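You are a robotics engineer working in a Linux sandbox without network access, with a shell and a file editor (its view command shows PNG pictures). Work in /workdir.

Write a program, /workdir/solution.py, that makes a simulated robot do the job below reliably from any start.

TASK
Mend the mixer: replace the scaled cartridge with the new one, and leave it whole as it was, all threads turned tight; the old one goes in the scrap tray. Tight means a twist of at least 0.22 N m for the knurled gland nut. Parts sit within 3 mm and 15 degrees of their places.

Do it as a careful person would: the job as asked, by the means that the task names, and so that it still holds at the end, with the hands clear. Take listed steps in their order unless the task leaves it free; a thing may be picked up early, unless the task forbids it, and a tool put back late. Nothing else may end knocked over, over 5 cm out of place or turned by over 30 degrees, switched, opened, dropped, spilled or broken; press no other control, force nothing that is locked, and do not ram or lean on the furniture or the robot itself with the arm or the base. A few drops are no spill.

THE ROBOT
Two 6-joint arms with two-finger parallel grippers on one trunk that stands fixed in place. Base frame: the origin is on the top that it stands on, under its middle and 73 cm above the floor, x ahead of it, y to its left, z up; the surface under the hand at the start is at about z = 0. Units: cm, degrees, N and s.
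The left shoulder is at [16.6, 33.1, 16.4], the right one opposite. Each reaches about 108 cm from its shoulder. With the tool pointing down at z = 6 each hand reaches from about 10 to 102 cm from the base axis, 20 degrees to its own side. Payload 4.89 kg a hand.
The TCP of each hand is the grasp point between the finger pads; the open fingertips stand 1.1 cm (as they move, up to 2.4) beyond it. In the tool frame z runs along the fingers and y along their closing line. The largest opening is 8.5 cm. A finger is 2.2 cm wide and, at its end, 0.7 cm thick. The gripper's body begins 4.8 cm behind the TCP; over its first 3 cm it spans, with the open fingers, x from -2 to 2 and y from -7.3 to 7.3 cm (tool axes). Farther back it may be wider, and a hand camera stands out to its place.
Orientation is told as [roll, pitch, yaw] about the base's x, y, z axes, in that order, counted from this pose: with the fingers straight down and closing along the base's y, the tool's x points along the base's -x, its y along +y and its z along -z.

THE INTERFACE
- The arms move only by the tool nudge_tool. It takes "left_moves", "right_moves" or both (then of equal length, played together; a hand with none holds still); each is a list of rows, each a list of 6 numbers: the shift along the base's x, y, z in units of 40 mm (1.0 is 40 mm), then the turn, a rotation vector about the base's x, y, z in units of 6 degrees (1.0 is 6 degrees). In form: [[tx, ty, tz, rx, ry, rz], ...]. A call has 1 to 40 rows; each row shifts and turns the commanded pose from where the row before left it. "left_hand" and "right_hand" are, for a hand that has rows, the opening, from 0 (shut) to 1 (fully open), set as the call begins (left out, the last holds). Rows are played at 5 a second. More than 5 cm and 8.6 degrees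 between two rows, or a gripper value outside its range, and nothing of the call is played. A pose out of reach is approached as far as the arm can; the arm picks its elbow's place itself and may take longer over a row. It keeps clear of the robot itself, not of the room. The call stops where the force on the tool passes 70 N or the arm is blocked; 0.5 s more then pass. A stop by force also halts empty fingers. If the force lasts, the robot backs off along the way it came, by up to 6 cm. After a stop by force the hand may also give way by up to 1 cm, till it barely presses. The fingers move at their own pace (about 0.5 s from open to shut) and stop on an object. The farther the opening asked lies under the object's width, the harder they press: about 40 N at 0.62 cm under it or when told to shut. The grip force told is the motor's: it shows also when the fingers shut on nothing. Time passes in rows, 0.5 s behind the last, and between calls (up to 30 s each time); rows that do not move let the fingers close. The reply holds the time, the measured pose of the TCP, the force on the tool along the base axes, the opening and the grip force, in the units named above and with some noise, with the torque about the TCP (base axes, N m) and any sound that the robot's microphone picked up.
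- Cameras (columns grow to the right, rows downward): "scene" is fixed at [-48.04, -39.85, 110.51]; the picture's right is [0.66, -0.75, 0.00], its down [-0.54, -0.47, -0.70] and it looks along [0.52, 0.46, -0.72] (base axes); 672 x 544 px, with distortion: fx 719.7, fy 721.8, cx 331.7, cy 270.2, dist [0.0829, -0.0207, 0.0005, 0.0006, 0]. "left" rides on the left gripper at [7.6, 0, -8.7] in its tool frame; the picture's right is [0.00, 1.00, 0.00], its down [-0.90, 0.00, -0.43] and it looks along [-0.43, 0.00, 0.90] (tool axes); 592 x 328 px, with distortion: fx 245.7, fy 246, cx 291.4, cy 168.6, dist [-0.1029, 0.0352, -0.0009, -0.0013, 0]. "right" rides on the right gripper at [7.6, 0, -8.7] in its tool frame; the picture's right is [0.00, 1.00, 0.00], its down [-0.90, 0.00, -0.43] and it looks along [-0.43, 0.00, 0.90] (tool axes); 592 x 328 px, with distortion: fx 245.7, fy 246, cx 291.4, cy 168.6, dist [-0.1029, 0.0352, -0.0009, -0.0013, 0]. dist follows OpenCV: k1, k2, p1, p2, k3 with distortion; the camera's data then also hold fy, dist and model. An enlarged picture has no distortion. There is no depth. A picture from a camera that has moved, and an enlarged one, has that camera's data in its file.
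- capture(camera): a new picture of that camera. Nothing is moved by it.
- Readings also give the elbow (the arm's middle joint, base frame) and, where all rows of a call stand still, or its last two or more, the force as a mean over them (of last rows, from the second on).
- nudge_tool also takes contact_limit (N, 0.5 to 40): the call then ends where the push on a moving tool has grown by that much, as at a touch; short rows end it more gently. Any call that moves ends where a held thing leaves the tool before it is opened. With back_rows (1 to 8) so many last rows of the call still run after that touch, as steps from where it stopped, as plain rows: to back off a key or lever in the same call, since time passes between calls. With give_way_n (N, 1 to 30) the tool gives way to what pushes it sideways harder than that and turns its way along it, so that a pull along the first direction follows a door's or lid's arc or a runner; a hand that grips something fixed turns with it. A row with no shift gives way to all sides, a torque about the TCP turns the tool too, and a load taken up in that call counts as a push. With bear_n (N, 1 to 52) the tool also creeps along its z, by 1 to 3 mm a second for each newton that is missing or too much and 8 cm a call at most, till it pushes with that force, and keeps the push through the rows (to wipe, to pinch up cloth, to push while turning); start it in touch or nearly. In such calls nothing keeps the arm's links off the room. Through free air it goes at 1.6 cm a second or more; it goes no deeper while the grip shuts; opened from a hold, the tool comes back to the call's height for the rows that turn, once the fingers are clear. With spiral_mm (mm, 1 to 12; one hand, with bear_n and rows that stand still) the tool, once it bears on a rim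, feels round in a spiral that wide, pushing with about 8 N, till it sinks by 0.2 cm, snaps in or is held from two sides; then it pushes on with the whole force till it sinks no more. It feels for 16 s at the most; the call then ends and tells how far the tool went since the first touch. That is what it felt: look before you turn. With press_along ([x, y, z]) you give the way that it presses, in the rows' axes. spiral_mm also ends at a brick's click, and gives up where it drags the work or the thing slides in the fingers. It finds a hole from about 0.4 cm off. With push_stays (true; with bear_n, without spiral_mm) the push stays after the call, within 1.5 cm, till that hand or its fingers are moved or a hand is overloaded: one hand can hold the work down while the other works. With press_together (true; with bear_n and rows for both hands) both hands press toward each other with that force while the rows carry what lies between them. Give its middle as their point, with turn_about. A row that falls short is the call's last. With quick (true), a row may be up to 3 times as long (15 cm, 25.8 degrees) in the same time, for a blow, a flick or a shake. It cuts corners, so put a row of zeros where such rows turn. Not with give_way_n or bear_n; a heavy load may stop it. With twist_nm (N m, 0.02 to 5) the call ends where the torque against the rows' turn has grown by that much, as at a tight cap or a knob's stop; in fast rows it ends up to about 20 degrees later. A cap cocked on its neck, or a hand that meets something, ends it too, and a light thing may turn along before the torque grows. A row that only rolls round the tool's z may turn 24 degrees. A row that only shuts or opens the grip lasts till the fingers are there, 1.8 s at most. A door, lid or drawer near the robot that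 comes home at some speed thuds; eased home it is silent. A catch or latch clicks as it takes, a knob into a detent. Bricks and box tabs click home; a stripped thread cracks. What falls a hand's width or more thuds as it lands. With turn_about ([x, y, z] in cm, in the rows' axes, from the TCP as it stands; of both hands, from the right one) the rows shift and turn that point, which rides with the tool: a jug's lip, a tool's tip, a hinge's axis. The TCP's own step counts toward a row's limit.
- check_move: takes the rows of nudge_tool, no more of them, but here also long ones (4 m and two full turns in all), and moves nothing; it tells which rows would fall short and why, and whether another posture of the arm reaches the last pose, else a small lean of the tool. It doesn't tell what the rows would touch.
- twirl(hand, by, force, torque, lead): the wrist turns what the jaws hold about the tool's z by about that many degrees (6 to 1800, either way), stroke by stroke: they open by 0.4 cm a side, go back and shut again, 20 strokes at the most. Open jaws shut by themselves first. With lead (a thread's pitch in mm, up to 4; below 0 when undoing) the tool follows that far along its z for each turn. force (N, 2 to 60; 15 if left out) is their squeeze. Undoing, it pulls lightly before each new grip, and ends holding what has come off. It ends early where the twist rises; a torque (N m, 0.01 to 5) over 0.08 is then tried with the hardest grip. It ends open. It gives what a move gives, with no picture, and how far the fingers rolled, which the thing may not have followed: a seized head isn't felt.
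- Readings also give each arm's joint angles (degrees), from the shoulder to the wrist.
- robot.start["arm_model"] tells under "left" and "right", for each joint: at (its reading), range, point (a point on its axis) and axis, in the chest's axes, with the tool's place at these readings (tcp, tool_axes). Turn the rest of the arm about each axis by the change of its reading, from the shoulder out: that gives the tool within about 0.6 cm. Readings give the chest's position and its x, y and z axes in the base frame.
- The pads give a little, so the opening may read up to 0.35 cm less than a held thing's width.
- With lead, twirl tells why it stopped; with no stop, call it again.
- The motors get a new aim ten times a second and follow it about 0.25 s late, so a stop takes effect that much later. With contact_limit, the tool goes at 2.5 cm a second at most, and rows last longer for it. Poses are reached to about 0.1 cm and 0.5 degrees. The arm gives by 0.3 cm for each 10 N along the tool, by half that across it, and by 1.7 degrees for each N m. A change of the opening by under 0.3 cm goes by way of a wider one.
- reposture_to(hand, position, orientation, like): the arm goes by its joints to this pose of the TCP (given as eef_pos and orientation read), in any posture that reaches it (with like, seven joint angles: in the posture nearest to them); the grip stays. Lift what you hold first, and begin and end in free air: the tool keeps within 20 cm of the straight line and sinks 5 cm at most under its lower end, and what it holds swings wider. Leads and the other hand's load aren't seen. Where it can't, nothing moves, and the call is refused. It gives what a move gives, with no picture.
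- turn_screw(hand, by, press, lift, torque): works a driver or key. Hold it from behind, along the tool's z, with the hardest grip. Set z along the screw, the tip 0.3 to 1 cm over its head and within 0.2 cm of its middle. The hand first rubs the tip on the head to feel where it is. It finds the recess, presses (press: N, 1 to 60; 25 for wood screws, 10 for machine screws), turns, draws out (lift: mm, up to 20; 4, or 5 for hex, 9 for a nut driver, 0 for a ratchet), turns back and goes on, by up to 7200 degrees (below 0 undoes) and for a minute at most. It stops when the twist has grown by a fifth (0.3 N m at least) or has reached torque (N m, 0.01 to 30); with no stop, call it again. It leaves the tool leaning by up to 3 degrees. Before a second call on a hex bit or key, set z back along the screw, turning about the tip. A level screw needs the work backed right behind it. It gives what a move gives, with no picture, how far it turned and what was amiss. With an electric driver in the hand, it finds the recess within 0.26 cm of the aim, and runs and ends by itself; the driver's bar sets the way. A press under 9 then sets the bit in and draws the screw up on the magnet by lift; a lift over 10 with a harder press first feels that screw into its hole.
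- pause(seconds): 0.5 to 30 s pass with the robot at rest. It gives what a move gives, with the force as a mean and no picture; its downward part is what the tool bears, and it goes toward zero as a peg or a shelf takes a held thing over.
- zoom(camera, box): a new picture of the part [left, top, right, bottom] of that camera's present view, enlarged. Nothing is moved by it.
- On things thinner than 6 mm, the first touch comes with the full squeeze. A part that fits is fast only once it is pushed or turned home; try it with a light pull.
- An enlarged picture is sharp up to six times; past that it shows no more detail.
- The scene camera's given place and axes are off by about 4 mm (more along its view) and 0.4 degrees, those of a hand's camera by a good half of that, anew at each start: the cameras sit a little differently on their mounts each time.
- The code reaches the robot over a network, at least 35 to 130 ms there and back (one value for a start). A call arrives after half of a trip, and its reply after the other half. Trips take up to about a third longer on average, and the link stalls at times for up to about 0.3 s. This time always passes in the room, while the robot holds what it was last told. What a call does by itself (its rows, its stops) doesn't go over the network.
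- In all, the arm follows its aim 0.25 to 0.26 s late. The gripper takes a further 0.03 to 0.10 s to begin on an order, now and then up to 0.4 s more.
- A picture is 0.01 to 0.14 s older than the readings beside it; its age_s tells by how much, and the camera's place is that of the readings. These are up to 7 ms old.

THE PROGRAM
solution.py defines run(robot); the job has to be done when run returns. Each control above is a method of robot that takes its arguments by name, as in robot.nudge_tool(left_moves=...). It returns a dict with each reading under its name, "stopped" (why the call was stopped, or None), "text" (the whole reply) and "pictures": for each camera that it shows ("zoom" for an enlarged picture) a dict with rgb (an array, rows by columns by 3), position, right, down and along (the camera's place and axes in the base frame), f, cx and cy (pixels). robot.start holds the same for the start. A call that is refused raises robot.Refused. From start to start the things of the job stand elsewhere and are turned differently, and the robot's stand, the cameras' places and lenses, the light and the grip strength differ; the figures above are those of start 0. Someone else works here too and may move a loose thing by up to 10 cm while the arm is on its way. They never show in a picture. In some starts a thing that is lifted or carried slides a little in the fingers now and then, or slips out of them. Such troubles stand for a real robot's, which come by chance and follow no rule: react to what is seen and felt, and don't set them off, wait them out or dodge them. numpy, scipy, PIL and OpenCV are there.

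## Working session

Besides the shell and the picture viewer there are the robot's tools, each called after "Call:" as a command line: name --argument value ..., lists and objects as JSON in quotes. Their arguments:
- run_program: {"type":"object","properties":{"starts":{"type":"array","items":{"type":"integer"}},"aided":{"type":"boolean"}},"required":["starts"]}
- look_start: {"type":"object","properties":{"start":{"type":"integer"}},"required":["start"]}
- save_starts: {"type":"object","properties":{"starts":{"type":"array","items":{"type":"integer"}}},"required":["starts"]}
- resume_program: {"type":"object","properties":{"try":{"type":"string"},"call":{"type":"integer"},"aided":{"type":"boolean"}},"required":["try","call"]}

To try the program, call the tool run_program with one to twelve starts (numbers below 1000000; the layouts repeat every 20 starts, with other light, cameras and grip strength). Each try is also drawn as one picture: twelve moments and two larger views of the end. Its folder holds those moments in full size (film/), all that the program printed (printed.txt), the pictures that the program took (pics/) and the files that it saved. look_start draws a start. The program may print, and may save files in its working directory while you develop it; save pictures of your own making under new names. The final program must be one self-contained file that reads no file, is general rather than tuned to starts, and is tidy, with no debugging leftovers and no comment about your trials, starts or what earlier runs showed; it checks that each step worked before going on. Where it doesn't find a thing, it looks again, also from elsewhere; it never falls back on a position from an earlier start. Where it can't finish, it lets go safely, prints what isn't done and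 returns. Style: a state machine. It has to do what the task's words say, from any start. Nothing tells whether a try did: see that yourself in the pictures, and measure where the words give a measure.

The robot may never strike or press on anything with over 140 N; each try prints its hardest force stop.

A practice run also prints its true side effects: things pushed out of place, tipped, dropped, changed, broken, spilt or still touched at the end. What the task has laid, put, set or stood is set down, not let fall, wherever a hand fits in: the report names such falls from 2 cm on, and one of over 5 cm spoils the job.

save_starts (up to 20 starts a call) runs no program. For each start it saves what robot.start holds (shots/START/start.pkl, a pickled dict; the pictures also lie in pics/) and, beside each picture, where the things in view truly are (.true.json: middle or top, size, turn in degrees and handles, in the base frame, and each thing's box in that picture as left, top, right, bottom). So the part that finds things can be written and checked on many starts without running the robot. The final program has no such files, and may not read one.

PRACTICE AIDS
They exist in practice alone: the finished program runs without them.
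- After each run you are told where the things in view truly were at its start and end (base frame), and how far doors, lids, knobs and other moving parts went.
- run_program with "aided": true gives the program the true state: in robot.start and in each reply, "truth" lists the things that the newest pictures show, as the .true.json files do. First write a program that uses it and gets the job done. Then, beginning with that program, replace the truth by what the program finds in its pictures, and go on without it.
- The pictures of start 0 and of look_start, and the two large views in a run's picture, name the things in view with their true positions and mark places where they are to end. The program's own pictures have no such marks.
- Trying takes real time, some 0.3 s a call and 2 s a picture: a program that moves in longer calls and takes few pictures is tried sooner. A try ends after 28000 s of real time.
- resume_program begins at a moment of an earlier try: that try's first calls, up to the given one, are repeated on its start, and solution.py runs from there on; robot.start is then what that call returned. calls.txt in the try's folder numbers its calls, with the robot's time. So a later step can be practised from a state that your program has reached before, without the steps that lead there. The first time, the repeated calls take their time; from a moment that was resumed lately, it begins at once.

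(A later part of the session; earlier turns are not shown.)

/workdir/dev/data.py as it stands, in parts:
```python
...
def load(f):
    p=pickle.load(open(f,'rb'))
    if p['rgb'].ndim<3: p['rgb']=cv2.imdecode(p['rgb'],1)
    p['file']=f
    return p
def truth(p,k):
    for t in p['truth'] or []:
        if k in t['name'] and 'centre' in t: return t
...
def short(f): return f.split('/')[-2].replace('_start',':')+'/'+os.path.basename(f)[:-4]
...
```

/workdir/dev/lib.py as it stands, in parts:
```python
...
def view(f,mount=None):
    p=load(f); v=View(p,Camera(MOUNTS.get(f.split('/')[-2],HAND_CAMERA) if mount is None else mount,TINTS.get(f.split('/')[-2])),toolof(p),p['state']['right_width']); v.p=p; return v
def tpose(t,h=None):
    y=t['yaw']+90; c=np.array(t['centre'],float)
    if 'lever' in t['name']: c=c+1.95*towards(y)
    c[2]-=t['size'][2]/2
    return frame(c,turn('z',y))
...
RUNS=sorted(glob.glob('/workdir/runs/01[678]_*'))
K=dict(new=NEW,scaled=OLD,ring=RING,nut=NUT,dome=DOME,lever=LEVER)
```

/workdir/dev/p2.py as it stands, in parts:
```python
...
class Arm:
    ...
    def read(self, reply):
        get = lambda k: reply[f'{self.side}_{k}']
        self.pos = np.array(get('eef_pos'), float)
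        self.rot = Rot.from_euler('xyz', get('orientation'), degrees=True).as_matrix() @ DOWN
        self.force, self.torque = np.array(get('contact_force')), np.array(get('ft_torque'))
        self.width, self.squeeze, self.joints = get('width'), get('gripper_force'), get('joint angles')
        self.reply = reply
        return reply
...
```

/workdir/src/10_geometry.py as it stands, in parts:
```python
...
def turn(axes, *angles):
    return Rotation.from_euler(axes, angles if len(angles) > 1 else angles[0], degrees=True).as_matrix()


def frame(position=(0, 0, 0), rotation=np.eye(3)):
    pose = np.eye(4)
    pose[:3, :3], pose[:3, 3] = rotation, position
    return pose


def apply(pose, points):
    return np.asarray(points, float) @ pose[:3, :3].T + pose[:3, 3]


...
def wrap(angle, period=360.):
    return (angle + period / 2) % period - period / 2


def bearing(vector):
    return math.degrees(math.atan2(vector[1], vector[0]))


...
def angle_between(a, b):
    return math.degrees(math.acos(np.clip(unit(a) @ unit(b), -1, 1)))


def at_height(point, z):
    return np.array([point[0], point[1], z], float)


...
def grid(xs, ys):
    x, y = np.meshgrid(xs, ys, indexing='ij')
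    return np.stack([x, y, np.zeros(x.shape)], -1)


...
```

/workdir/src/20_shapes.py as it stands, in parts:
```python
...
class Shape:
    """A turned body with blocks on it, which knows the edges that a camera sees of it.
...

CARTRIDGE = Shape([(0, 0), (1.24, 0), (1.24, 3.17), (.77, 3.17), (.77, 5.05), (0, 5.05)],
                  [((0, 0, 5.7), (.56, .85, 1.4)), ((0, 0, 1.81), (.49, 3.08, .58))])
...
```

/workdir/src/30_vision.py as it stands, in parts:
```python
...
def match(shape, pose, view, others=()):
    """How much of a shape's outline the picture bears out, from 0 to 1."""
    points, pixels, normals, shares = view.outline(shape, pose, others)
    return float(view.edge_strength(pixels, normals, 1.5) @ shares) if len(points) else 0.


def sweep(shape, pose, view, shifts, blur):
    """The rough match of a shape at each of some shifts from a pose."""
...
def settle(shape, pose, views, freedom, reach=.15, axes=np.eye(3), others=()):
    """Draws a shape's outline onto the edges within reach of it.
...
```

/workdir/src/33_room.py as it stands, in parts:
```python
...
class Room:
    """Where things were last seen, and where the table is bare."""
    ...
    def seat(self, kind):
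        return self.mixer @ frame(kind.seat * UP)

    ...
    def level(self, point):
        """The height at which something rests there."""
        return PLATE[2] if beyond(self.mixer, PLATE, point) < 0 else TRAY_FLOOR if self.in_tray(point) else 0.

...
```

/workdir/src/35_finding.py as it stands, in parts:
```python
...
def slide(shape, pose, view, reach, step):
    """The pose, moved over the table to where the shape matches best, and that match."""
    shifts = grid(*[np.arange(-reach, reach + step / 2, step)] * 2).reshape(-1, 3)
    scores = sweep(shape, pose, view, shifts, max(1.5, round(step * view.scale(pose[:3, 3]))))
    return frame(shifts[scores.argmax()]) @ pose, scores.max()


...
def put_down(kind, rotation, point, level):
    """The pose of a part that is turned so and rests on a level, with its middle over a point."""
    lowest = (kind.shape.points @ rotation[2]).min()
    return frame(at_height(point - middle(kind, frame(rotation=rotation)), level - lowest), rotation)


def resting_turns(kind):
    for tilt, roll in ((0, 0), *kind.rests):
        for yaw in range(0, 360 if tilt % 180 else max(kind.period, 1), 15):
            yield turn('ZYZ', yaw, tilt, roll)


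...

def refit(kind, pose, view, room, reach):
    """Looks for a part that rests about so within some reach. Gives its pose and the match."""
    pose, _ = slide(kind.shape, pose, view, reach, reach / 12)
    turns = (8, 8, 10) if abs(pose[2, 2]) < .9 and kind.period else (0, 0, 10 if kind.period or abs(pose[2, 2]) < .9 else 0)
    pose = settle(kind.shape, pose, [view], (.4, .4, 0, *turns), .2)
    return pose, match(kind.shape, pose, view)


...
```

View /workdir/pics/a.png

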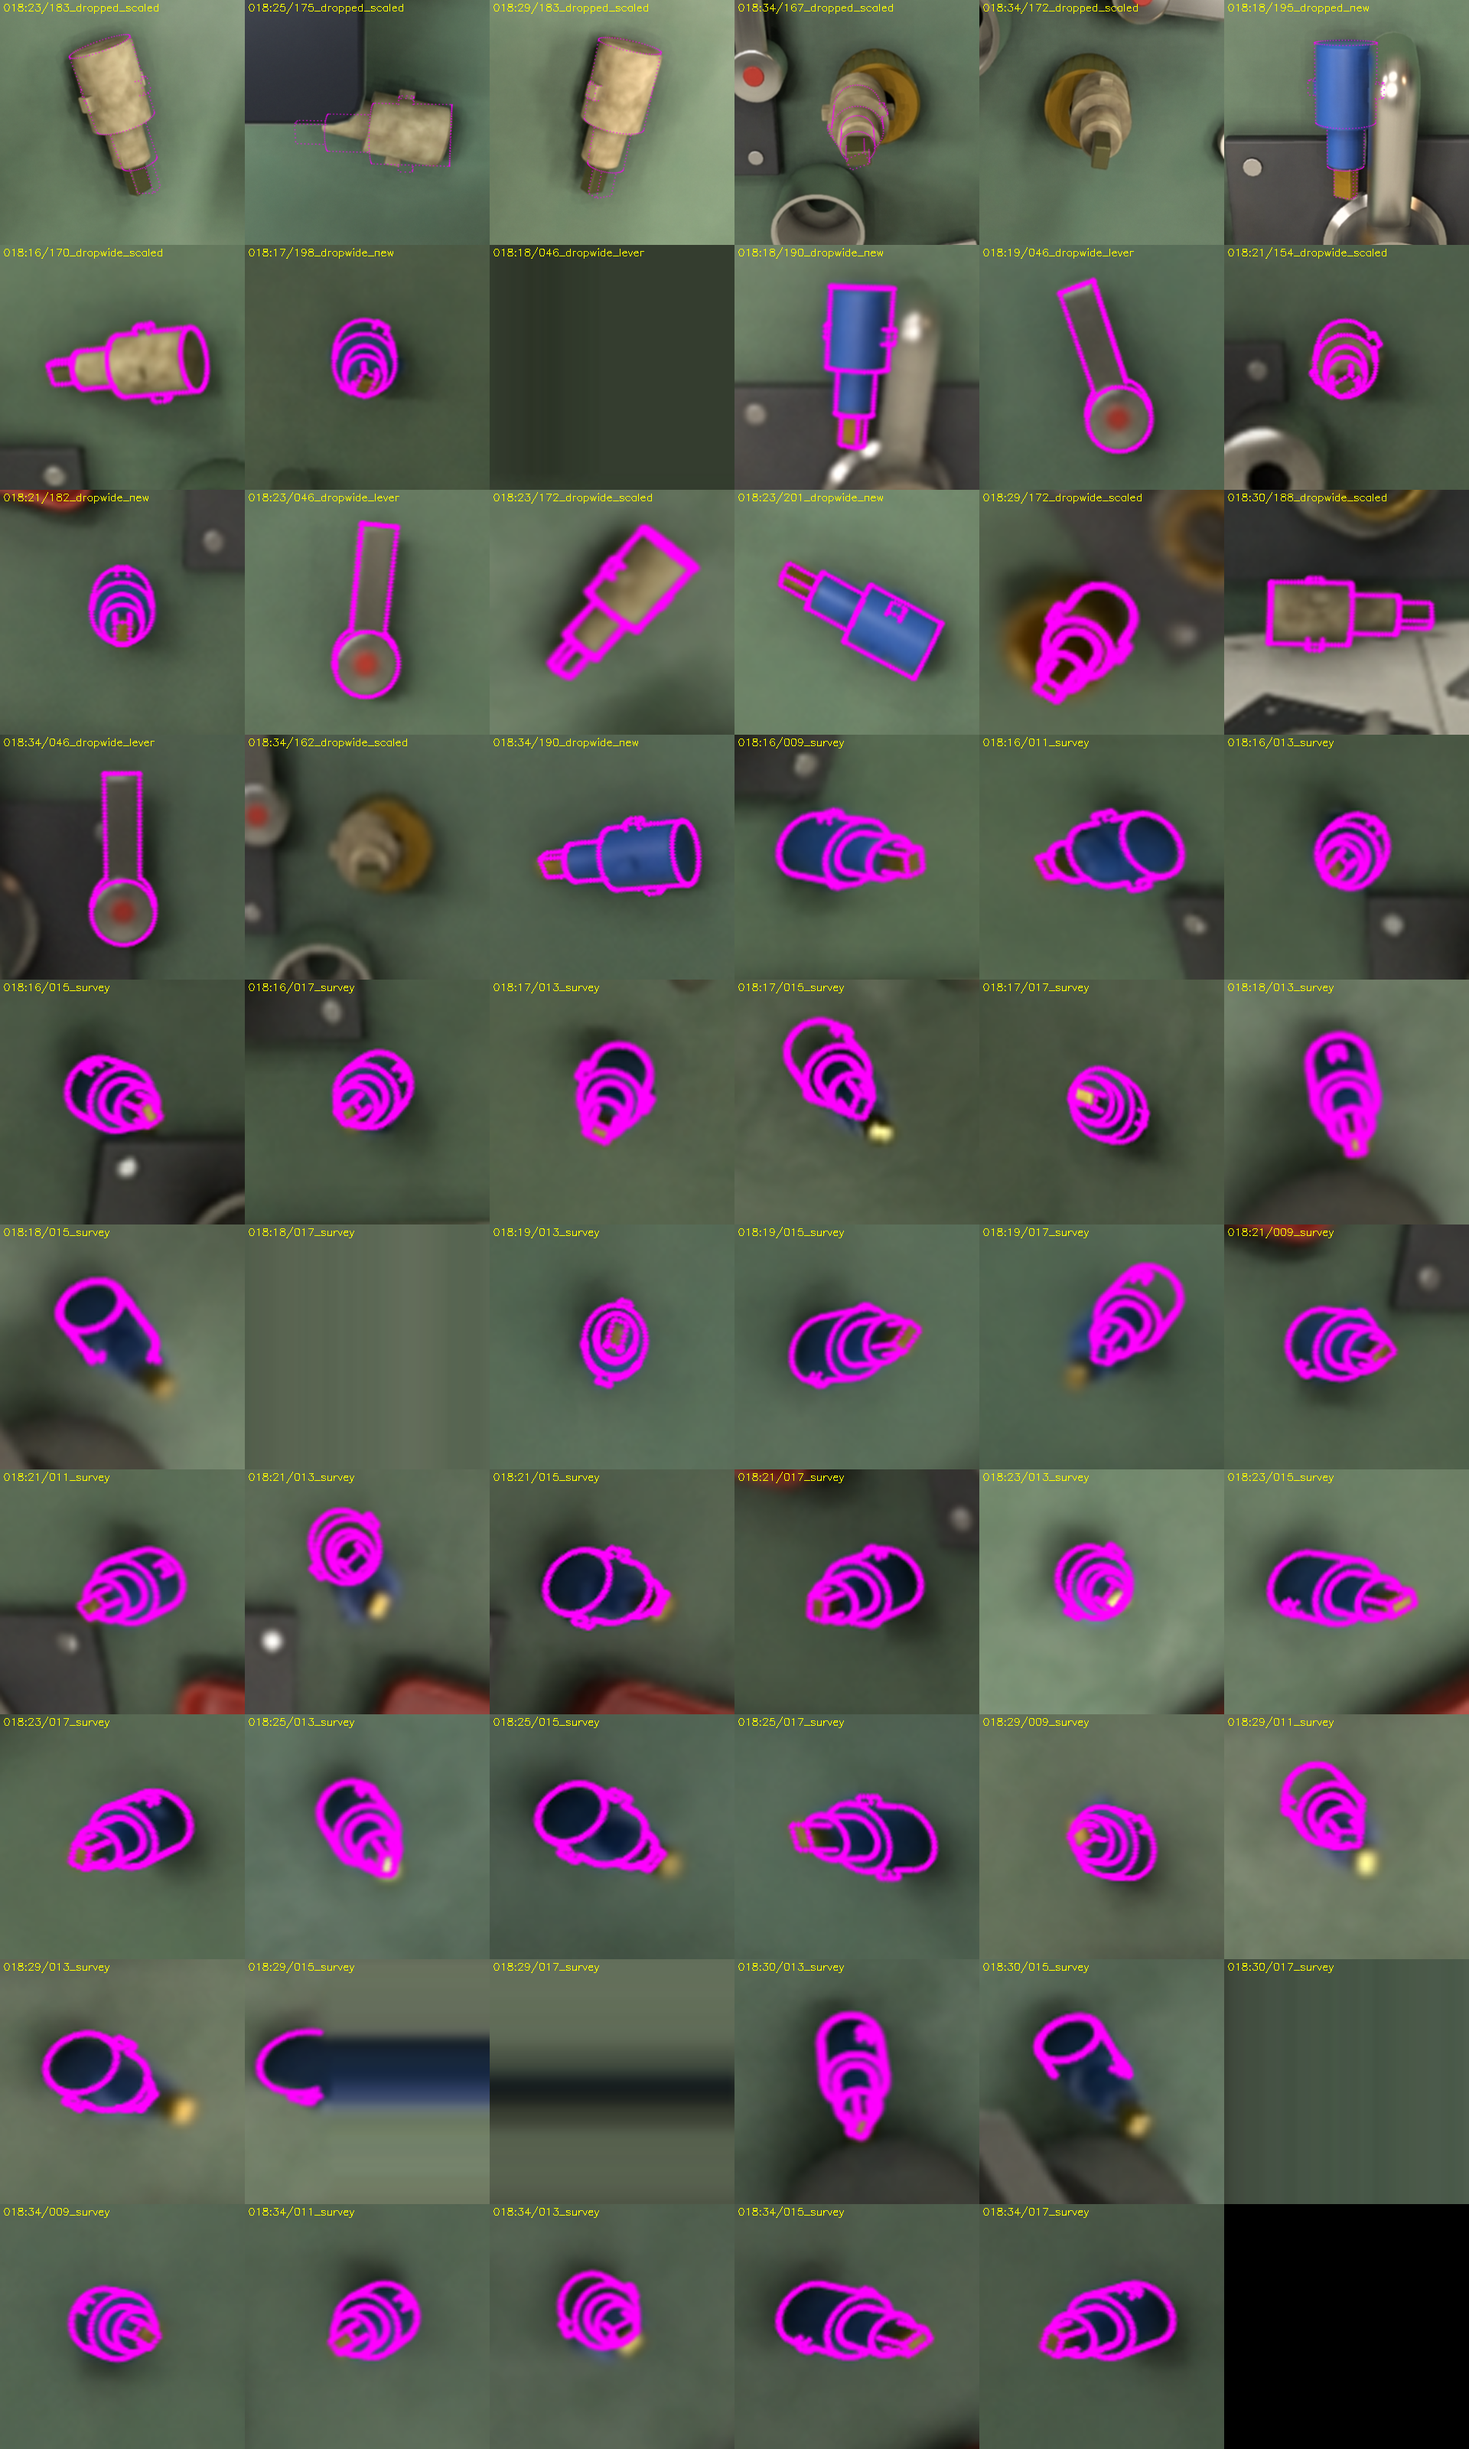

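```bash
cd /workdir && python3 - <<'E'
s=open('src/35_finding.py').read()
s=s[:s.index("def refit(")]+'''def refit(kind, pose, view, reach):
    """The pose of a part that rests about so, within some reach, and its match."""
    lying = abs(pose[2, 2]) < .9
    lean = 5 if lying and kind.period else 0
    pose, _ = slide(kind.shape, pose, view, reach, reach / 12)
    for near in (.3, .1):
        pose = settle(kind.shape, pose, [view], (.4, .4, 0, lean, lean, 10 if lying or kind.period else 0), near)
    return pose, match(kind.shape, pose, view)


def best(fits):
    return max(fits, key=lambda fit: fit[1], default=(None, 0.))


def find_resting(kind, point, view, room):
    """The pose of a part that rests in any way near a point, and its match."""
    rough = [slide(kind.shape, put_down(kind, rotation, point, room.level(point)), view, 2.4, .2) for rotation in resting_turns(kind)]
    return best(refit(kind, pose, view, .6) for pose, _ in sorted(rough, key=lambda fit: -fit[1])[:8])


def find_on_mixer(kind, view, room):
    """The pose of a part that sits on the mixer's axis, home or not, and its match."""
    lifts = np.outer(np.arange(-.2, 3.6, .05), UP)
    rough = []
    for yaw in range(0, max(kind.period, 1), 15):
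        pose = room.seat(kind) @ frame(rotation=turn('z', yaw))
        scores = sweep(kind.shape, pose, view, lifts, 2.)
        rough.append((frame(lifts[scores.argmax()]) @ pose, scores.max()))
    body = [(BODY, room.mixer)]
    pose = settle(kind.shape, best(rough)[0], [view], (.01, .01, .3, .3, .3, 8 if kind.period else 0), .1, others=body)
    return pose, match(kind.shape, pose, view, body)


def find_in_hand(kind, pose, view):
    """The pose of a held part that should be about there, and its match.

    It slides mostly along the fingers; more than that is believed only if it matches clearly better.
    """
    axes, spin = view.tool[:3, :3], 5 if kind.period else 0
    fits = []
    for across, freedom, doubt in ((0, (.01, .01, .3, 0, 0, spin), 0), (.6, (.2, .04, .3, 1, 6, spin), .06)):
        shifts = grid(np.arange(-across, across + .01, .075), np.arange(-.9, .91, .075)).reshape(-1, 3)[:, (0, 2, 1)] @ axes.T
        fit = frame(shifts[sweep(kind.shape, pose, view, shifts, 2.).argmax()]) @ pose
        fit = settle(kind.shape, fit, [view], freedom, .1, axes)
        fits.append((fit, match(kind.shape, fit, view) - doubt))
    return best(fits)
'''
open('src/35_finding.py','w').write(s)
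s=open('src/20_shapes.py').read()
s=s.replace("CARTRIDGE = Shape(","BODY = Shape([(1.27, .8), (2.4, .8), (2.4, 5), (1.6, 5), (1.6, 6.3), (1.27, 6.3)])\nCARTRIDGE = Shape(")
open('src/20_shapes.py','w').write(s)
E
cat > dev/t_on.py <<'E'
from lib import *
import time
from collections import defaultdict
S=defaultdict(list); X=defaultdict(list)
for r in RUNS[:15]:
    M=at_height(truth(load(sorted(glob.glob(r+'/*_cal.pkl'))[0]),'dome')['centre'],0)
    room=Room(None,frame(M),None,None)
    for f in sorted(glob.glob(r+'/*_on_*.pkl')+glob.glob(r+'/*_back_*.pkl')):
        k=f[:-4].split('_')[-1]; v=view(f); tag=f[:-4].split('_')[-2]
        if k!='empty':
            p,m=find_on_mixer(K[k],v,room); S[tag+k].append([p[2,3]-K[k].seat,wrap(bearing(p[:3,0]),K[k].period or 1e-9),angle_between(p[:3,2],UP),m])
        if tag=='on':
            above={'empty':'new','scaled':'ring','ring':'nut','nut':'dome','dome':'lever'}.get(k)
            if above: p,m=find_on_mixer(K[above],v,room); X[above].append([p[2,3]-K[above].seat,m])
for k,a in S.items(): a=np.array(a); print(k,len(a),'min',a.min(0),'max',a.max(0))
for k,a in X.items(): a=np.array(a); print('absent',k,'min',a.min(0),'max',a.max(0))
E
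cat > dev/t_hand.py <<'E'
from lib import *
import time
for k in sys.argv[1:]:
    kd=K[k]; E=[]; t0=time.time()
    for f in sorted(glob.glob(f'/workdir/runs/01[67]*/*_{k}.pkl')):
        if f.split('_')[-2] not in('gripped','lifted','carried','above'): continue
        v=view(f); t=truth(v.p,k)
        if t is None: continue
        tp=tpose(t); p0=frame(v.tool[:3,3]-kd.hold*UP,tp[:3,:3])
        p,m=find_in_hand(kd,p0,v)
        if v.opening<1 or t['tilt']>20: print('gone',short(f),round(m,2)); continue
        d=(apply(p,(0,0,t['size'][2]/2))-apply(tp,(0,0,t['size'][2]/2)))@v.tool[:3,:3]; ax=p[:3,2]@v.tool[:3,:3]
        E.append([*d,math.degrees(ax[0]),wrap(bearing(p[:3,0])-bearing(tp[:3,0])) if kd.period else 0,m])
        if np.abs(d).max()>.25 or m<.4 or abs(E[-1][3])>1: print(short(f),np.array(E[-1]),t['tilt'])
    E=np.array(E); print(k,len(E),'mean',E.mean(0),'sd',E.std(0),'minm',E[:,-1].min().round(2),round((time.time()-t0)/len(E),2))
E
cd dev && (python3 t_on.py > /tmp/o1.txt 2>&1 & python3 t_hand.py new scaled ring nut dome lever; wait; cat /tmp/o1.txt)
```

```text
016:0/168_lifted_new [-0.18  0.    0.26 -0.56  0.24  0.57] 0
016:10/178_gripped_new [ 0.   -0.01 -0.89 -0.    0.    0.  ] 0
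017:3/172_above_new [-0.13  0.04  0.26 -0.76  0.23  0.56] 0
017:8/172_above_new [-0.12  0.    0.29 -0.73  1.4   0.52] 0
017:9/171_carried_new [-0.22  0.01  0.33 -1.39 -0.73  0.52] 0
new 60 mean [-0.08  0.01  0.1  -0.11  0.26  0.57] sd [0.07 0.03 0.15 0.33 0.83 0.08] minm 0.0 0.18
017:8/149_carried_scaled [-0.19  0.02  0.31 -0.68 -0.38  0.5 ] 0
scaled 45 mean [-0.06  0.    0.1   0.01  0.07  0.52] sd [0.06 0.03 0.07 0.19 1.12 0.05] minm 0.4 0.2
016:0/120_lifted_ring [-0.07  0.01  0.15  2.44  0.    0.66] 0
016:0/123_carried_ring [-0.02 -0.01  0.11  2.75  0.    0.66] 0
016:0/191_carried_ring [-0.1   0.01  0.06  2.79  0.    0.66] 0
017:12/120_lifted_ring [-0.04  0.07  0.05  2.17  0.    0.68] 0
017:12/123_carried_ring [0.   0.01 0.07 2.02 0.   0.62] 0
017:13/187_gripped_ring [-0.01 -0.02  0.03  2.24  0.    0.76] 0
017:13/189_lifted_ring [-0.01 -0.02 -0.05  2.16  0.    0.6 ] 0
017:13/191_carried_ring [-0.1   0.08  0.11  2.7   0.    0.57] 0
017:13/193_above_ring [-0.07  0.01  0.07  2.25  0.    0.59] 0
017:14/188_lifted_ring [-0.05  0.04  0.05  2.82  0.    0.67] 0
017:14/190_carried_ring [-0.05  0.02  0.05  2.75  0.    0.65] 0
017:14/192_above_ring [-0.05  0.01  0.01  2.15  0.    0.63] 0
017:15/120_lifted_ring [0.05 0.02 0.12 2.8  0.   0.59] 0
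017:15/123_carried_ring [0.03 0.01 0.08 2.94 0.   0.61] 0
017:3/117_gripped_ring [-0.12  0.02  0.29 -0.1   0.    0.5 ] 1
017:3/120_lifted_ring [-0.02 -0.02  0.11  2.47  0.    0.63] 1
017:3/123_carried_ring [-0.05 -0.01  0.1   2.51  0.    0.65] 1
017:4/120_lifted_ring [-0.02 -0.07  0.04  2.5   0.    0.63] 1
017:4/123_carried_ring [-0.1  -0.    0.08  2.49  0.    0.6 ] 0
gone 017:4/186_gripped_ring 0.09
017:5/120_lifted_ring [-0.02  0.03  0.03  2.87  0.    0.61] 0
017:7/120_lifted_ring [-0.07 -0.01  0.09  2.41  0.    0.61] 0
017:7/123_carried_ring [-0.03 -0.01  0.04  1.87  0.    0.62] 0
017:8/187_gripped_ring [-0.06 -0.01  0.06  2.18  0.    0.75] 0
017:8/191_carried_ring [-0.07  0.01  0.03  2.45  0.    0.62] 0
017:9/120_lifted_ring [-0.09  0.03  0.06  2.26  0.    0.62] 1
ring 101 mean [0.   0.   0.02 0.58 0.   0.64] sd [0.07 0.03 0.09 1.07 0.   0.08] minm 0.47 0.12
gone 017:7/207_gripped_nut 0.08
nut 97 mean [ 0.03  0.   -0.02  0.01  0.    0.73] sd [0.04 0.03 0.04 0.15 0.   0.04] minm 0.63 0.13
016:10/270_gripped_dome [ 0.07 -0.04 -0.1   1.21  0.    0.67] 0
017:12/055_gripped_dome [ 0.01 -0.03 -0.07  1.24  0.    0.48] 0
017:14/258_gripped_dome [ 0.03  0.04 -0.09  1.06  0.    0.68] 0
017:14/260_lifted_dome [ 0.05  0.04 -0.06  1.21  0.    0.64] 0
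017:14/262_carried_dome [ 0.01 -0.01 -0.06  1.01  0.    0.65] 0
017:14/264_above_dome [ 0.05  0.04 -0.06  1.03  0.    0.61] 0
017:15/055_gripped_dome [-0.03  0.01 -0.04  2.    0.    0.47] 0
017:15/061_carried_dome [0.08 0.01 0.01 1.04 0.   0.66] 0
017:3/055_gripped_dome [-0.02  0.04 -0.05  1.34  0.    0.48] 0
gone 017:6/264_gripped_dome 0.0
dome 93 mean [ 0.01  0.01 -0.02  0.29  0.    0.61] sd [0.05 0.03 0.05 0.45 0.   0.08] minm 0.44 0.11
016:0/285_carried_lever [-0.2   0.    0.27  0.   -0.39  0.66] 0
017:12/036_gripped_lever [-0.01  0.02 -0.04  2.87 -0.07  0.7 ] 2
017:12/039_lifted_lever [-0.01  0.02 -0.12  5.13  0.    0.71] 5
017:12/042_carried_lever [-0.05  0.02 -0.12  4.98 -0.08  0.67] 5
017:12/280_gripped_lever [-0.2   0.03  0.27  0.2  -0.46  0.69] 0
017:12/284_carried_lever [-0.16  0.09  0.26  0.2  -0.28  0.66] 0
017:12/286_above_lever [-0.22 -0.    0.29  0.2  -0.24  0.66] 0
017:13/039_lifted_lever [ 0.05  0.01 -0.08  2.99 -0.04  0.53] 2
017:14/036_gripped_lever [ 0.05  0.07 -0.09  2.17 -0.21  0.65] 2
017:14/039_lifted_lever [ 0.03  0.05  0.    1.99 -0.31  0.57] 2
017:14/042_carried_lever [ 0.05  0.03 -0.06  2.37 -0.19  0.71] 2
017:14/286_above_lever [ 0.02  0.06 -0.02  1.21 -0.63  0.66] 0
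017:15/042_carried_lever [ 0.13 -0.01  0.03  1.42 -0.32  0.59] 1
gone 017:15/284_lifted_lever 0.16
gone 017:15/286_carried_lever 0.0
017:5/284_carried_lever [-0.11  0.06  0.27  0.    0.21  0.62] 0
017:8/036_gripped_lever [ 0.04  0.02 -0.1   2.77 -0.27  0.58] 2
017:8/039_lifted_lever [ 0.02  0.03  0.04  2.95 -0.17  0.56] 2
017:8/042_carried_lever [ 0.02  0.04  0.01  2.46 -0.18  0.67] 2
017:9/036_gripped_lever [ 0.07  0.05 -0.15  1.89 -0.14  0.63] 2
lever 90 mean [-0.02  0.01  0.04  0.45 -0.19  0.66] sd [0.08 0.04 0.1  1.06 0.27 0.06] minm 0.5 0.1
onlever 15 min [-0.19 -0.34  0.09  0.69] max [-0.    0.05  0.27  0.8 ]
ondome 15 min [-0.05 -0.    0.01  0.63] max [0.03 0.   0.2  0.7 ]
onnut 15 min [-0.04 -0.    0.07  0.74] max [0.07 0.   0.33 0.81]
onring 15 min [-0.05 -0.    0.08  0.58] max [0.12 0.   0.15 0.67]
onscaled 15 min [-0.14 -0.63  0.03  0.6 ] max [0.03 3.48 0.37 0.67]
backnew 15 min [-0.15 -2.22  0.13  0.62] max [0.11 3.3  0.52 0.71]
backring 14 min [-0.26 -0.    0.01  0.54] max [0.26 0.   0.17 0.66]
backnut 13 min [-0.03 -0.    0.04  0.66] max [0.07 0.   0.59 0.77]
backdome 12 min [-0.05 -0.    0.02  0.63] max [0.12 0.   0.14 0.72]
backlever 11 min [-0.2  -1.47  0.12  0.67] max [0.14 0.51 0.43 0.79]
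absent lever min [-0.4   0.09] max [2.32 0.26]
absent dome min [-0.34  0.33] max [-0.18  0.44]
absent nut min [-0.13  0.28] max [0.23 0.34]
absent ring min [-0.55  0.33] max [-0.13  0.44]
absent new min [-0.36  0.18] max [-0.02  0.23]
```

```bash
cd /workdir && grep -h "heard" runs/017_start1[2-4]/log.txt | cut -c1-200; python3 - <<'E'
import re,glob
import numpy as np
# spiral texts
for f in sorted(glob.glob('/workdir/runs/017*/log.txt'))[:12]:
    for l in open(f):
        if 'spiral_mm' in l: print(f.split('/')[-2],l.strip()[:330])
E
grep -h "left the tool" runs/01[678]*/log.txt | cut -c1-420 | head -3; sed -n '/loosen/,/gripped_nut/p' runs/017_start13/log.txt | cut -c1-230 | head -40
```

```text
(4.0) 54 nudge {'right_moves': 1, 'right_hand': 0.0} t=60.5 p=[34.05, 14.95, 8.65] o=[0.0, 0.0, 0.2] F=[1.1, 2.1, 0.8] T=[0.0, -0.05, 0.0] w=4.71 gf=38.6 heard: pop
(9.3) 265 nudge {'contact_limit': 5, 'right_moves': 40} t=349.7 p=[34.12, 15.01, 8.68] o=[0.0, -0.1, 0.1] F=[0.1, -0.4, -2.7] T=[0.06, -0.05, 0.01] w=4.74 gf=38.8 heard: snap | stopped in row 40 (righ
(3.7) 54 nudge {'right_moves': 1, 'right_hand': 0.0} t=63.1 p=[33.98, 10.04, 8.4] o=[-0.1, 0.1, 0.2] F=[0.8, -2.0, -0.1] T=[0.03, -0.01, 0.0] w=4.72 gf=30.7 heard: pop
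(8.5) 267 nudge {'contact_limit': 5, 'right_moves': 40} t=381.4 p=[33.98, 9.99, 8.58] o=[-0.1, 0.2, 0.1] F=[0.4, 2.3, -1.4] T=[-0.01, 0.0, 0.0] w=4.71 gf=30.9 heard: snap | stopped in row 40 (right ha
(2.9) 56 nudge {'right_moves': 6} t=64.0 p=[29.0, 10.05, 10.06] o=[-0.1, -0.2, 0.2] F=[0.5, 1.0, -0.9] T=[0.03, 0.02, 0.0] w=4.71 gf=25.9 heard: pop
(8.6) 265 nudge {'contact_limit': 5, 'right_moves': 40} t=362.1 p=[29.17, 10.0, 8.56] o=[0.0, 0.1, 0.0] F=[-0.7, 1.2, -0.7] T=[-0.05, 0.07, -0.01] w=4.74 gf=25.6 heard: snap | stopped in row 40 (right
017_start11 (6.9) 174 nudge {'bear_n': 10, 'spiral_mm': 3, 'right_moves': 3} t=210.1 p=[33.98, 4.98, 9.85] o=[0.0, 0.4, 49.8] F=[0.2, 0.0, 1.1] T=[0.01, 0.0, -0.01] w=1.62 gf=29.6 the right tool went since the first touch: [-0.03, -0.01, -2.02] | stopped in row 3 (right hand): it sank and bears again, or is held from two sides; the commande
017_start11 (3.3) 289 nudge {'bear_n': 10, 'spiral_mm': 3, 'right_moves': 3} t=368.6 p=[34.11, 5.05, 11.37] o=[0.0, 0.2, -0.2] F=[0.4, 0.5, 0.0] T=[-0.01, 0.0, 0.02] w=2.56 gf=30.0 the right tool went since the first touch: [0.07, -0.01, -1.21] | stopped in row 3 (right hand): it sank and bears again, or is held from two sides; the commande
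017_start12 (9.2) 288 nudge {'bear_n': 10, 'spiral_mm': 3, 'right_moves': 3} t=375.5 p=[34.28, 14.93, 11.83] o=[-0.2, 0.4, -1.3] F=[-0.5, -0.4, 1.2] T=[0.03, -0.03, 0.0] w=2.56 gf=39.2 the right tool went since the first touch: [-0.02, -0.1, -1.22] | stopped in row 3 (right hand): it sank and bears again, or is held from two sides; the comm
017_start13 (22.4) 174 nudge {'bear_n': 10, 'spiral_mm': 3, 'right_moves': 3} t=244.2 p=[34.03, 10.0, 10.48] o=[1.0, -1.1, -57.0] F=[-3.5, 0.2, 8.8] T=[-0.06, 0.16, 0.01] w=1.59 gf=30.4 the right tool went since the first touch: [-0.02, 0.01, -0.12]
017_start13 (7.4) 195 nudge {'bear_n': 10, 'spiral_mm': 3, 'right_moves': 3} t=268.9 p=[34.26, 10.08, 9.32] o=[0.2, 0.4, 0.8] F=[-1.0, 0.2, 1.5] T=[-0.03, -0.05, 0.01] w=2.87 gf=30.2 the right tool went since the first touch: [-0.01, -0.02, -1.62] | stopped in row 3 (right hand): it sank and bears again, or is held from two sides; the comma
017_start15 (15.7) 194 nudge {'bear_n': 10, 'spiral_mm': 3, 'right_moves': 3} t=259.2 p=[23.87, 4.79, 9.68] o=[1.2, -0.6, -0.3] F=[0.5, 0.9, 1.2] T=[0.03, -0.01, 0.03] w=2.88 gf=34.9 the right tool went since the first touch: [-0.02, -0.24, 0.05] | stopped in row 3 (right hand): it sank and bears again, or is held from two sides; the comman
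017_start15 (5.9) 267 nudge {'bear_n': 10, 'spiral_mm': 3, 'right_moves': 3} t=376.7 p=[24.01, 4.98, 8.66] o=[0.0, -0.1, 0.1] F=[0.1, -0.4, 0.6] T=[0.05, 0.0, 0.01] w=4.69 gf=34.6 the right tool went since the first touch: [-0.02, -0.03, -0.07] | heard: snap | stopped in row 3 (right hand): it sank and bears again, or is held from two sides
017_start3 (6.2) 194 nudge {'bear_n': 10, 'spiral_mm': 3, 'right_moves': 3} t=250.5 p=[33.98, 15.08, 9.55] o=[-0.1, -0.3, 0.1] F=[-0.6, -0.4, 0.6] T=[0.01, -0.02, -0.02] w=2.86 gf=32.7 the right tool went since the first touch: [-0.05, 0.01, -1.61] | stopped in row 3 (right hand): it sank and bears again, or is held from two sides; the com
017_start3 (6.0) 267 nudge {'bear_n': 10, 'spiral_mm': 3, 'right_moves': 3} t=368.0 p=[34.01, 15.0, 8.39] o=[0.0, 0.2, 0.0] F=[-0.6, -0.3, 1.3] T=[0.0, 0.0, 0.01] w=4.73 gf=32.8 the right tool went since the first touch: [-0.05, -0.01, -0.09] | heard: snap | stopped in row 3 (right hand): it sank and bears again, or is held from two sides;
017_start3 (7.9) 290 nudge {'bear_n': 10, 'spiral_mm': 3, 'right_moves': 3} t=394.5 p=[33.75, 15.01, 11.85] o=[0.0, -0.1, -1.1] F=[0.2, 0.7, 1.8] T=[-0.02, -0.02, 0.01] w=2.57 gf=33.2 the right tool went since the first touch: [0.08, -0.13, -1.24] | stopped in row 3 (right hand): it sank and bears again, or is held from two sides; the comm
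017_start8 (31.1) 174 nudge {'bear_n': 10, 'spiral_mm': 3, 'right_moves': 3} t=241.1 p=[28.96, 19.82, 9.9] o=[1.2, -0.8, 23.2] F=[-1.0, -0.4, 1.3] T=[0.03, 0.01, 0.04] w=1.59 gf=37.2 the right tool went since the first touch: [0.0, -0.19, -0.01] | stopped in row 3 (right hand): it sank and bears again, or is held from two sides; the comman
017_start9 (9.4) 267 nudge {'bear_n': 10, 'spiral_mm': 3, 'right_moves': 3} t=343.3 p=[29.08, 4.98, 8.49] o=[0.0, -0.2, -0.1] F=[0.6, 0.2, -0.1] T=[0.06, -0.02, -0.03] w=4.73 gf=26.4 the right tool went since the first touch: [0.05, -0.02, -0.07] | heard: snap | stopped in row 3 (right hand): it sank and bears again, or is held from two si
017_start9 (4.6) 290 nudge {'bear_n': 10, 'spiral_mm': 3, 'right_moves': 3} t=367.7 p=[29.06, 5.06, 11.37] o=[-0.1, 0.1, -0.1] F=[-0.5, -0.8, 0.1] T=[0.0, 0.0, -0.03] w=2.54 gf=25.9 the right tool went since the first touch: [0.03, 0.0, -1.2] | stopped in row 3 (right hand): it sank and bears again, or is held from two sides; the commanded
(1.3) 285 nudge {'right_moves': 11} t=394.7 p=[24.03, 17.32, 16.23] o=[0.0, 0.1, 4.0] F=[-0.4, 0.3, 0.1] T=[0.01, 0.01, -0.01] w=0.0 gf=27.8 stopped in row 2 (right hand): the held thing left the tool; the commanded pose is now the measured one
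## loosen None [33.98  9.99  8.44] 59.50017453301379
(1.3) 74 nudge {'right_moves': 1} t=98.7 p=[33.98, 9.98, 8.44] o=[-0.1, 0.1, 59.4] F=[0.5, 0.3, -0.3] T=[0.0, 0.0, -0.03] w=6.08 gf=0.0 
(1.4) 75 nudge {'right_moves': 9} t=101.1 p=[33.99, 9.99, 8.41] o=[0.1, -0.1, -111.7] F=[-0.1, -0.7, 0.7] T=[-0.02, -0.02, 0.01] w=6.08 gf=0.0 
(1.3) 76 nudge {'right_moves': 1, 'right_hand': 0.0} t=102.3 p=[33.99, 9.99, 8.44] o=[0.1, -0.1, -111.5] F=[0.4, -0.4, 0.5] T=[0.1, 0.32, -0.01] w=4.05 gf=30.7 
(5.4) 77 nudge {'twist_nm': 0.3, 'right_moves': 17} t=106.3 p=[33.99, 9.98, 8.57] o=[0.1, 0.0, -151.4] F=[-2.7, -3.5, 5.0] T=[0.07, 0.09, -0.04] w=4.05 gf=30.8 
(2.7) 78 nudge {'contact_limit': 6, 'right_moves': 6} t=107.9 p=[33.99, 9.98, 8.57] o=[0.1, 0.0, -151.4] F=[-0.7, -0.1, -1.3] T=[0.23, 0.11, 0.01] w=4.05 gf=30.7 stopped in row 5 (right hand): CONTACT
## stroke 0 [33.99  9.98  8.57] 208.6847570361071 -0.04 [-0.7 -0.1 -1.3] True
(1.0) 79 nudge {'right_moves': 1, 'right_hand': 0.71} t=108.9 p=[33.99, 9.99, 8.56] o=[0.1, 0.0, -151.4] F=[-0.4, 0.1, -0.3] T=[0.0, -0.02, 0.01] w=6.03 gf=0.0 
(0.5) 80 nudge {'right_moves': 1} t=109.7 p=[33.99, 9.98, 8.56] o=[0.1, 0.0, -151.4] F=[0.2, 0.0, 0.5] T=[0.0, 0.0, 0.01] w=6.03 gf=0.1 
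(2.0) 81 nudge {'right_moves': 17} t=113.7 p=[34.08, 9.96, 8.54] o=[0.0, 0.0, -111.8] F=[0.5, 0.0, 0.0] T=[0.05, 0.0, 0.02] w=6.03 gf=0.0 
(1.8) 82 nudge {'right_moves': 1, 'right_hand': 0.0} t=114.7 p=[34.02, 10.01, 8.57] o=[0.0, 0.1, -111.5] F=[-1.7, 3.3, -0.2] T=[-0.14, -0.3, 0.0] w=4.04 gf=30.9 
(5.3) 83 nudge {'twist_nm': 0.3, 'right_moves': 17} t=118.7 p=[34.01, 10.0, 8.7] o=[0.0, 0.1, -151.1] F=[0.1, -1.6, 3.0] T=[0.01, 0.01, -0.05] w=4.04 gf=31.4 
(1.7) 84 nudge {'contact_limit': 6, 'right_moves': 6} t=120.3 p=[34.01, 9.99, 8.7] o=[0.0, 0.1, -151.3] F=[-0.1, 0.1, 0.4] T=[-0.03, -0.02, 0.06] w=4.04 gf=30.7 stopped in row 5 (right hand): CONTACT
## stroke 1 [34.01  9.99  8.7 ] 208.6847570361071 -0.05 [-0.1  0.1  0.4] True
(1.4) 85 nudge {'right_moves': 1, 'right_hand': 0.71} t=121.3 p=[33.99, 9.85, 8.68] o=[0.0, 0.1, -151.3] F=[0.3, -0.9, -0.7] T=[-0.02, 0.0, 0.01] w=6.0 gf=0.1 
(0.6) 86 nudge {'right_moves': 1} t=122.1 p=[33.99, 9.85, 8.68] o=[0.0, 0.1, -151.3] F=[0.0, -0.2, -0.1] T=[0.01, -0.03, 0.03] w=6.0 gf=0.0 
(2.3) 87 nudge {'right_moves': 17} t=126.1 p=[33.96, 10.08, 8.64] o=[0.0, 0.0, -111.6] F=[0.1, 0.7, -0.1] T=[-0.03, -0.01, 0.0] w=6.0 gf=0.0 
(1.2) 88 nudge {'right_moves': 1, 'right_hand': 0.0} t=127.6 p=[34.03, 10.05, 8.68] o=[0.1, 0.0, -111.5] F=[0.9, -0.6, 0.3] T=[0.02, 0.03, -0.04] w=4.02 gf=30.0 
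(5.3) 89 nudge {'twist_nm': 0.3, 'right_moves': 17} t=131.8 p=[34.04, 10.02, 8.82] o=[0.2, 0.2, -151.2] F=[2.6, 2.9, 2.0] T=[-0.06, 0.07, -0.04] w=4.02 gf=30.4 
(1.4) 90 nudge {'contact_limit': 6, 'right_moves': 6} t=133.1 p=[34.04, 10.02, 8.82] o=[0.2, 0.2, -151.3] F=[0.1, 0.5, 0.9] T=[0.02, -0.05, 0.01] w=4.02 gf=30.6 stopped in row 4 (right hand): CONTACT
## stroke 2 [34.04 10.02  8.82] 208.6847570361071 -0.04 [0.1 0.5 0.9] True
(0.7) 91 nudge {'right_moves': 1, 'right_hand': 0.71} t=134.1 p=[33.93, 9.95, 8.82] o=[0.2, 0.2, -151.3] F=[-0.4, 0.3, 0.1] T=[-0.01, 0.0, -0.01] w=5.96 gf=0.1 
(0.6) 92 nudge {'right_moves': 1} t=134.9 p=[33.93, 9.95, 8.82] o=[0.2, 0.2, -151.3] F=[-0.7, 0.2, -0.2] T=[-0.01, 0.0, 0.03] w=5.96 gf=0.1 
(2.7) 93 nudge {'right_moves': 17} t=138.9 p=[34.02, 10.03, 8.83] o=[-0.3, 0.0, -111.6] F=[-0.1, 0.0, 0.4] T=[-0.01, 0.01, 0.0] w=5.96 gf=0.0 
(1.2) 94 nudge {'right_moves': 1, 'right_hand': 0.0} t=140.4 p=[34.01, 10.04, 8.86] o=[0.1, -0.2, -111.5] F=[-1.0, -0.9, 3.5] T=[0.01, 0.04, -0.01] w=4.09 gf=30.3 
(4.5) 95 nudge {'twist_nm': 0.3, 'right_moves': 17} t=144.4 p=[33.99, 9.99, 8.9] o=[0.1, -0.1, -151.4] F=[0.9, -0.4, -0.7] T=[-0.02, -0.02, 0.02] w=4.09 gf=30.7 
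(2.2) 96 nudge {'contact_limit': 6, 'right_moves': 6} t=146.2 p=[33.99, 9.98, 9.39] o=[0.0, 0.0, -151.6] F=[0.5, 0.4, -1.3] T=[0.03, -0.01, 0.02] w=4.09 gf=30.7 
## stroke 3 [33.99  9.98  9.39] 208.6847570361071 0.02 [ 0.5  0.4 -1.3] False
(0.9) 97 nudge {'right_moves': 1, 'right_hand': 0.0} t=147.0 p=[33.99, 9.98, 9.38] o=[0.0, 0.0, -151.6] F=[-0.9, 0.6, -1.0] T=[-0.01, 0.02, -0.04] w=4.09 gf=30.9 
(1.3) 98 zoom gripped_nut {'camera': 'right', 'box': [158, 149, 424, 296]}
```

```bash
cd /workdir && for f in runs/01[67]*/log.txt; do echo $f $(grep -o "heard: [a-z, ]*" $f | cut -c8-) $(grep -c fitted_dome $f); done; sed -n '/above_new/,/back_new/p' runs/017_start13/log.txt | cut -c1-260; grep -A1 back_new runs/017_start13/log.txt | tail -1;  sed -n '/above_new/,/back_new/p' runs/017_start8/log.txt | cut -c1-260
```

```text
runs/016_start0/log.txt pop snap 1
runs/016_start10/log.txt pop snap 1
runs/016_start2/log.txt pop snap 1
runs/017_start11/log.txt pop snap 1
runs/017_start12/log.txt pop snap 1
runs/017_start13/log.txt pop snap 1
runs/017_start14/log.txt pop snap 1
runs/017_start15/log.txt pop snap 1
runs/017_start3/log.txt pop snap 1
runs/017_start4/log.txt pop 0
runs/017_start5/log.txt pop snap 1
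runs/017_start6/log.txt pop 0
runs/017_start7/log.txt pop 0
runs/017_start8/log.txt pop snap 1
runs/017_start9/log.txt pop snap 1
(2.3) 172 zoom above_new {'camera': 'right', 'box': [158, 149, 424, 296]}
## above new rel [ 0.02 -0.01  3.38] yaw -34 tilt 0 w 1.59 gf 31.4
(5.9) 173 nudge {'contact_limit': 5, 'right_moves': 20} t=227.0 p=[34.09, 9.99, 10.61] o=[0.0, 0.1, -56.4] F=[0.5, -0.3, 0.9] T=[-0.03, 0.04, -0.01] w=1.59 gf=31.0 stopped in row 17 (right hand): CONTACT
## fit new [34.09  9.99 10.61] want 9.950000000000001 [ 0.5 -0.3  0.9]
(22.4) 174 nudge {'bear_n': 10, 'spiral_mm': 3, 'right_moves': 3} t=244.2 p=[34.03, 10.0, 10.48] o=[1.0, -1.1, -57.0] F=[-3.5, 0.2, 8.8] T=[-0.06, 0.16, 0.01] w=1.59 gf=30.4 the right tool went since the first touch: [-0.02, 0.01, -0.12]
## spiral [34.03 10.   10.48] chest axes: [[1.0, 0.0, 0.0001], [0.0, 1.0, 0.0], [-0.0001, 0.0, 1.0]]
(2.8) 175 zoom fitted_new {'camera': 'right', 'box': [157, 148, 424, 296]}
## fitted new rel [0.02 0.   3.28] yaw -32 tilt 0 w 1.59 gf 30.4
(1.8) 176 nudge {'right_moves': 1, 'right_hand': 0.42} t=245.7 p=[34.01, 9.98, 10.48] o=[1.0, -1.1, -57.0] F=[-0.1, 0.2, -0.5] T=[-0.02, -0.03, 0.01] w=3.68 gf=0.1 
(1.2) 177 nudge {'right_moves': 3} t=246.9 p=[34.15, 10.16, 15.62] o=[0.4, 0.0, -56.0] F=[0.5, 0.2, 0.5] T=[-0.01, -0.01, 0.02] w=3.68 gf=0.0 
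(1.6) 178 zoom back_new {'camera': 'right', 'box': [176, 104, 398, 227]}
##    {'name': 'new cartridge', 'centre': [34.0, 10.0, 7.2], 'size': [3.1, 2.5, 6.4], 'yaw': -89.0, 'tilt': 0, 'foot_top_z': [4.0, 10.4]}
(2.2) 172 zoom above_new {'camera': 'right', 'box': [158, 148, 424, 296]}
## above new rel [-0.15  0.02  2.68] yaw 66 tilt 0 w 1.59 gf 36.6
(3.7) 173 nudge {'contact_limit': 5, 'right_moves': 20} t=226.1 p=[28.97, 20.01, 11.95] o=[0.0, -0.2, 22.7] F=[-0.6, 0.3, 0.2] T=[-0.02, 0.0, -0.03] w=1.59 gf=36.7 stopped in row 7 (right hand): CONTACT
## fit new [28.97 20.01 11.95] want 9.950000000000001 [-0.6  0.3  0.2]
(31.1) 174 nudge {'bear_n': 10, 'spiral_mm': 3, 'right_moves': 3} t=241.1 p=[28.96, 19.82, 9.9] o=[1.2, -0.8, 23.2] F=[-1.0, -0.4, 1.3] T=[0.03, 0.01, 0.04] w=1.59 gf=37.2 the right tool went since the first touch: [0.0, -0.19, -0.01] | stopped in row 3 (right
## spiral [28.96 19.82  9.9 ] stopped in row 3 (right hand): it sank and bears again, or is held from two sides; the commanded pose is now the measured one
(3.3) 175 zoom fitted_new {'camera': 'right', 'box': [157, 148, 424, 296]}
## fitted new rel [-0.12 -0.04  2.7 ] yaw 67 tilt 2 w 1.59 gf 37.2
(1.4) 176 nudge {'right_moves': 1, 'right_hand': 0.42} t=242.3 p=[28.96, 19.81, 9.9] o=[1.3, -0.8, 23.2] F=[0.1, 0.3, -0.6] T=[-0.01, 0.02, 0.0] w=3.64 gf=0.0 
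(0.8) 177 nudge {'right_moves': 3} t=243.5 p=[28.93, 19.72, 15.94] o=[0.1, 0.0, 23.2] F=[0.2, 0.3, 0.2] T=[-0.01, 0.0, -0.01] w=3.64 gf=0.1 
(1.3) 178 zoom back_new {'camera': 'right', 'box': [185, 105, 403, 226]}
```

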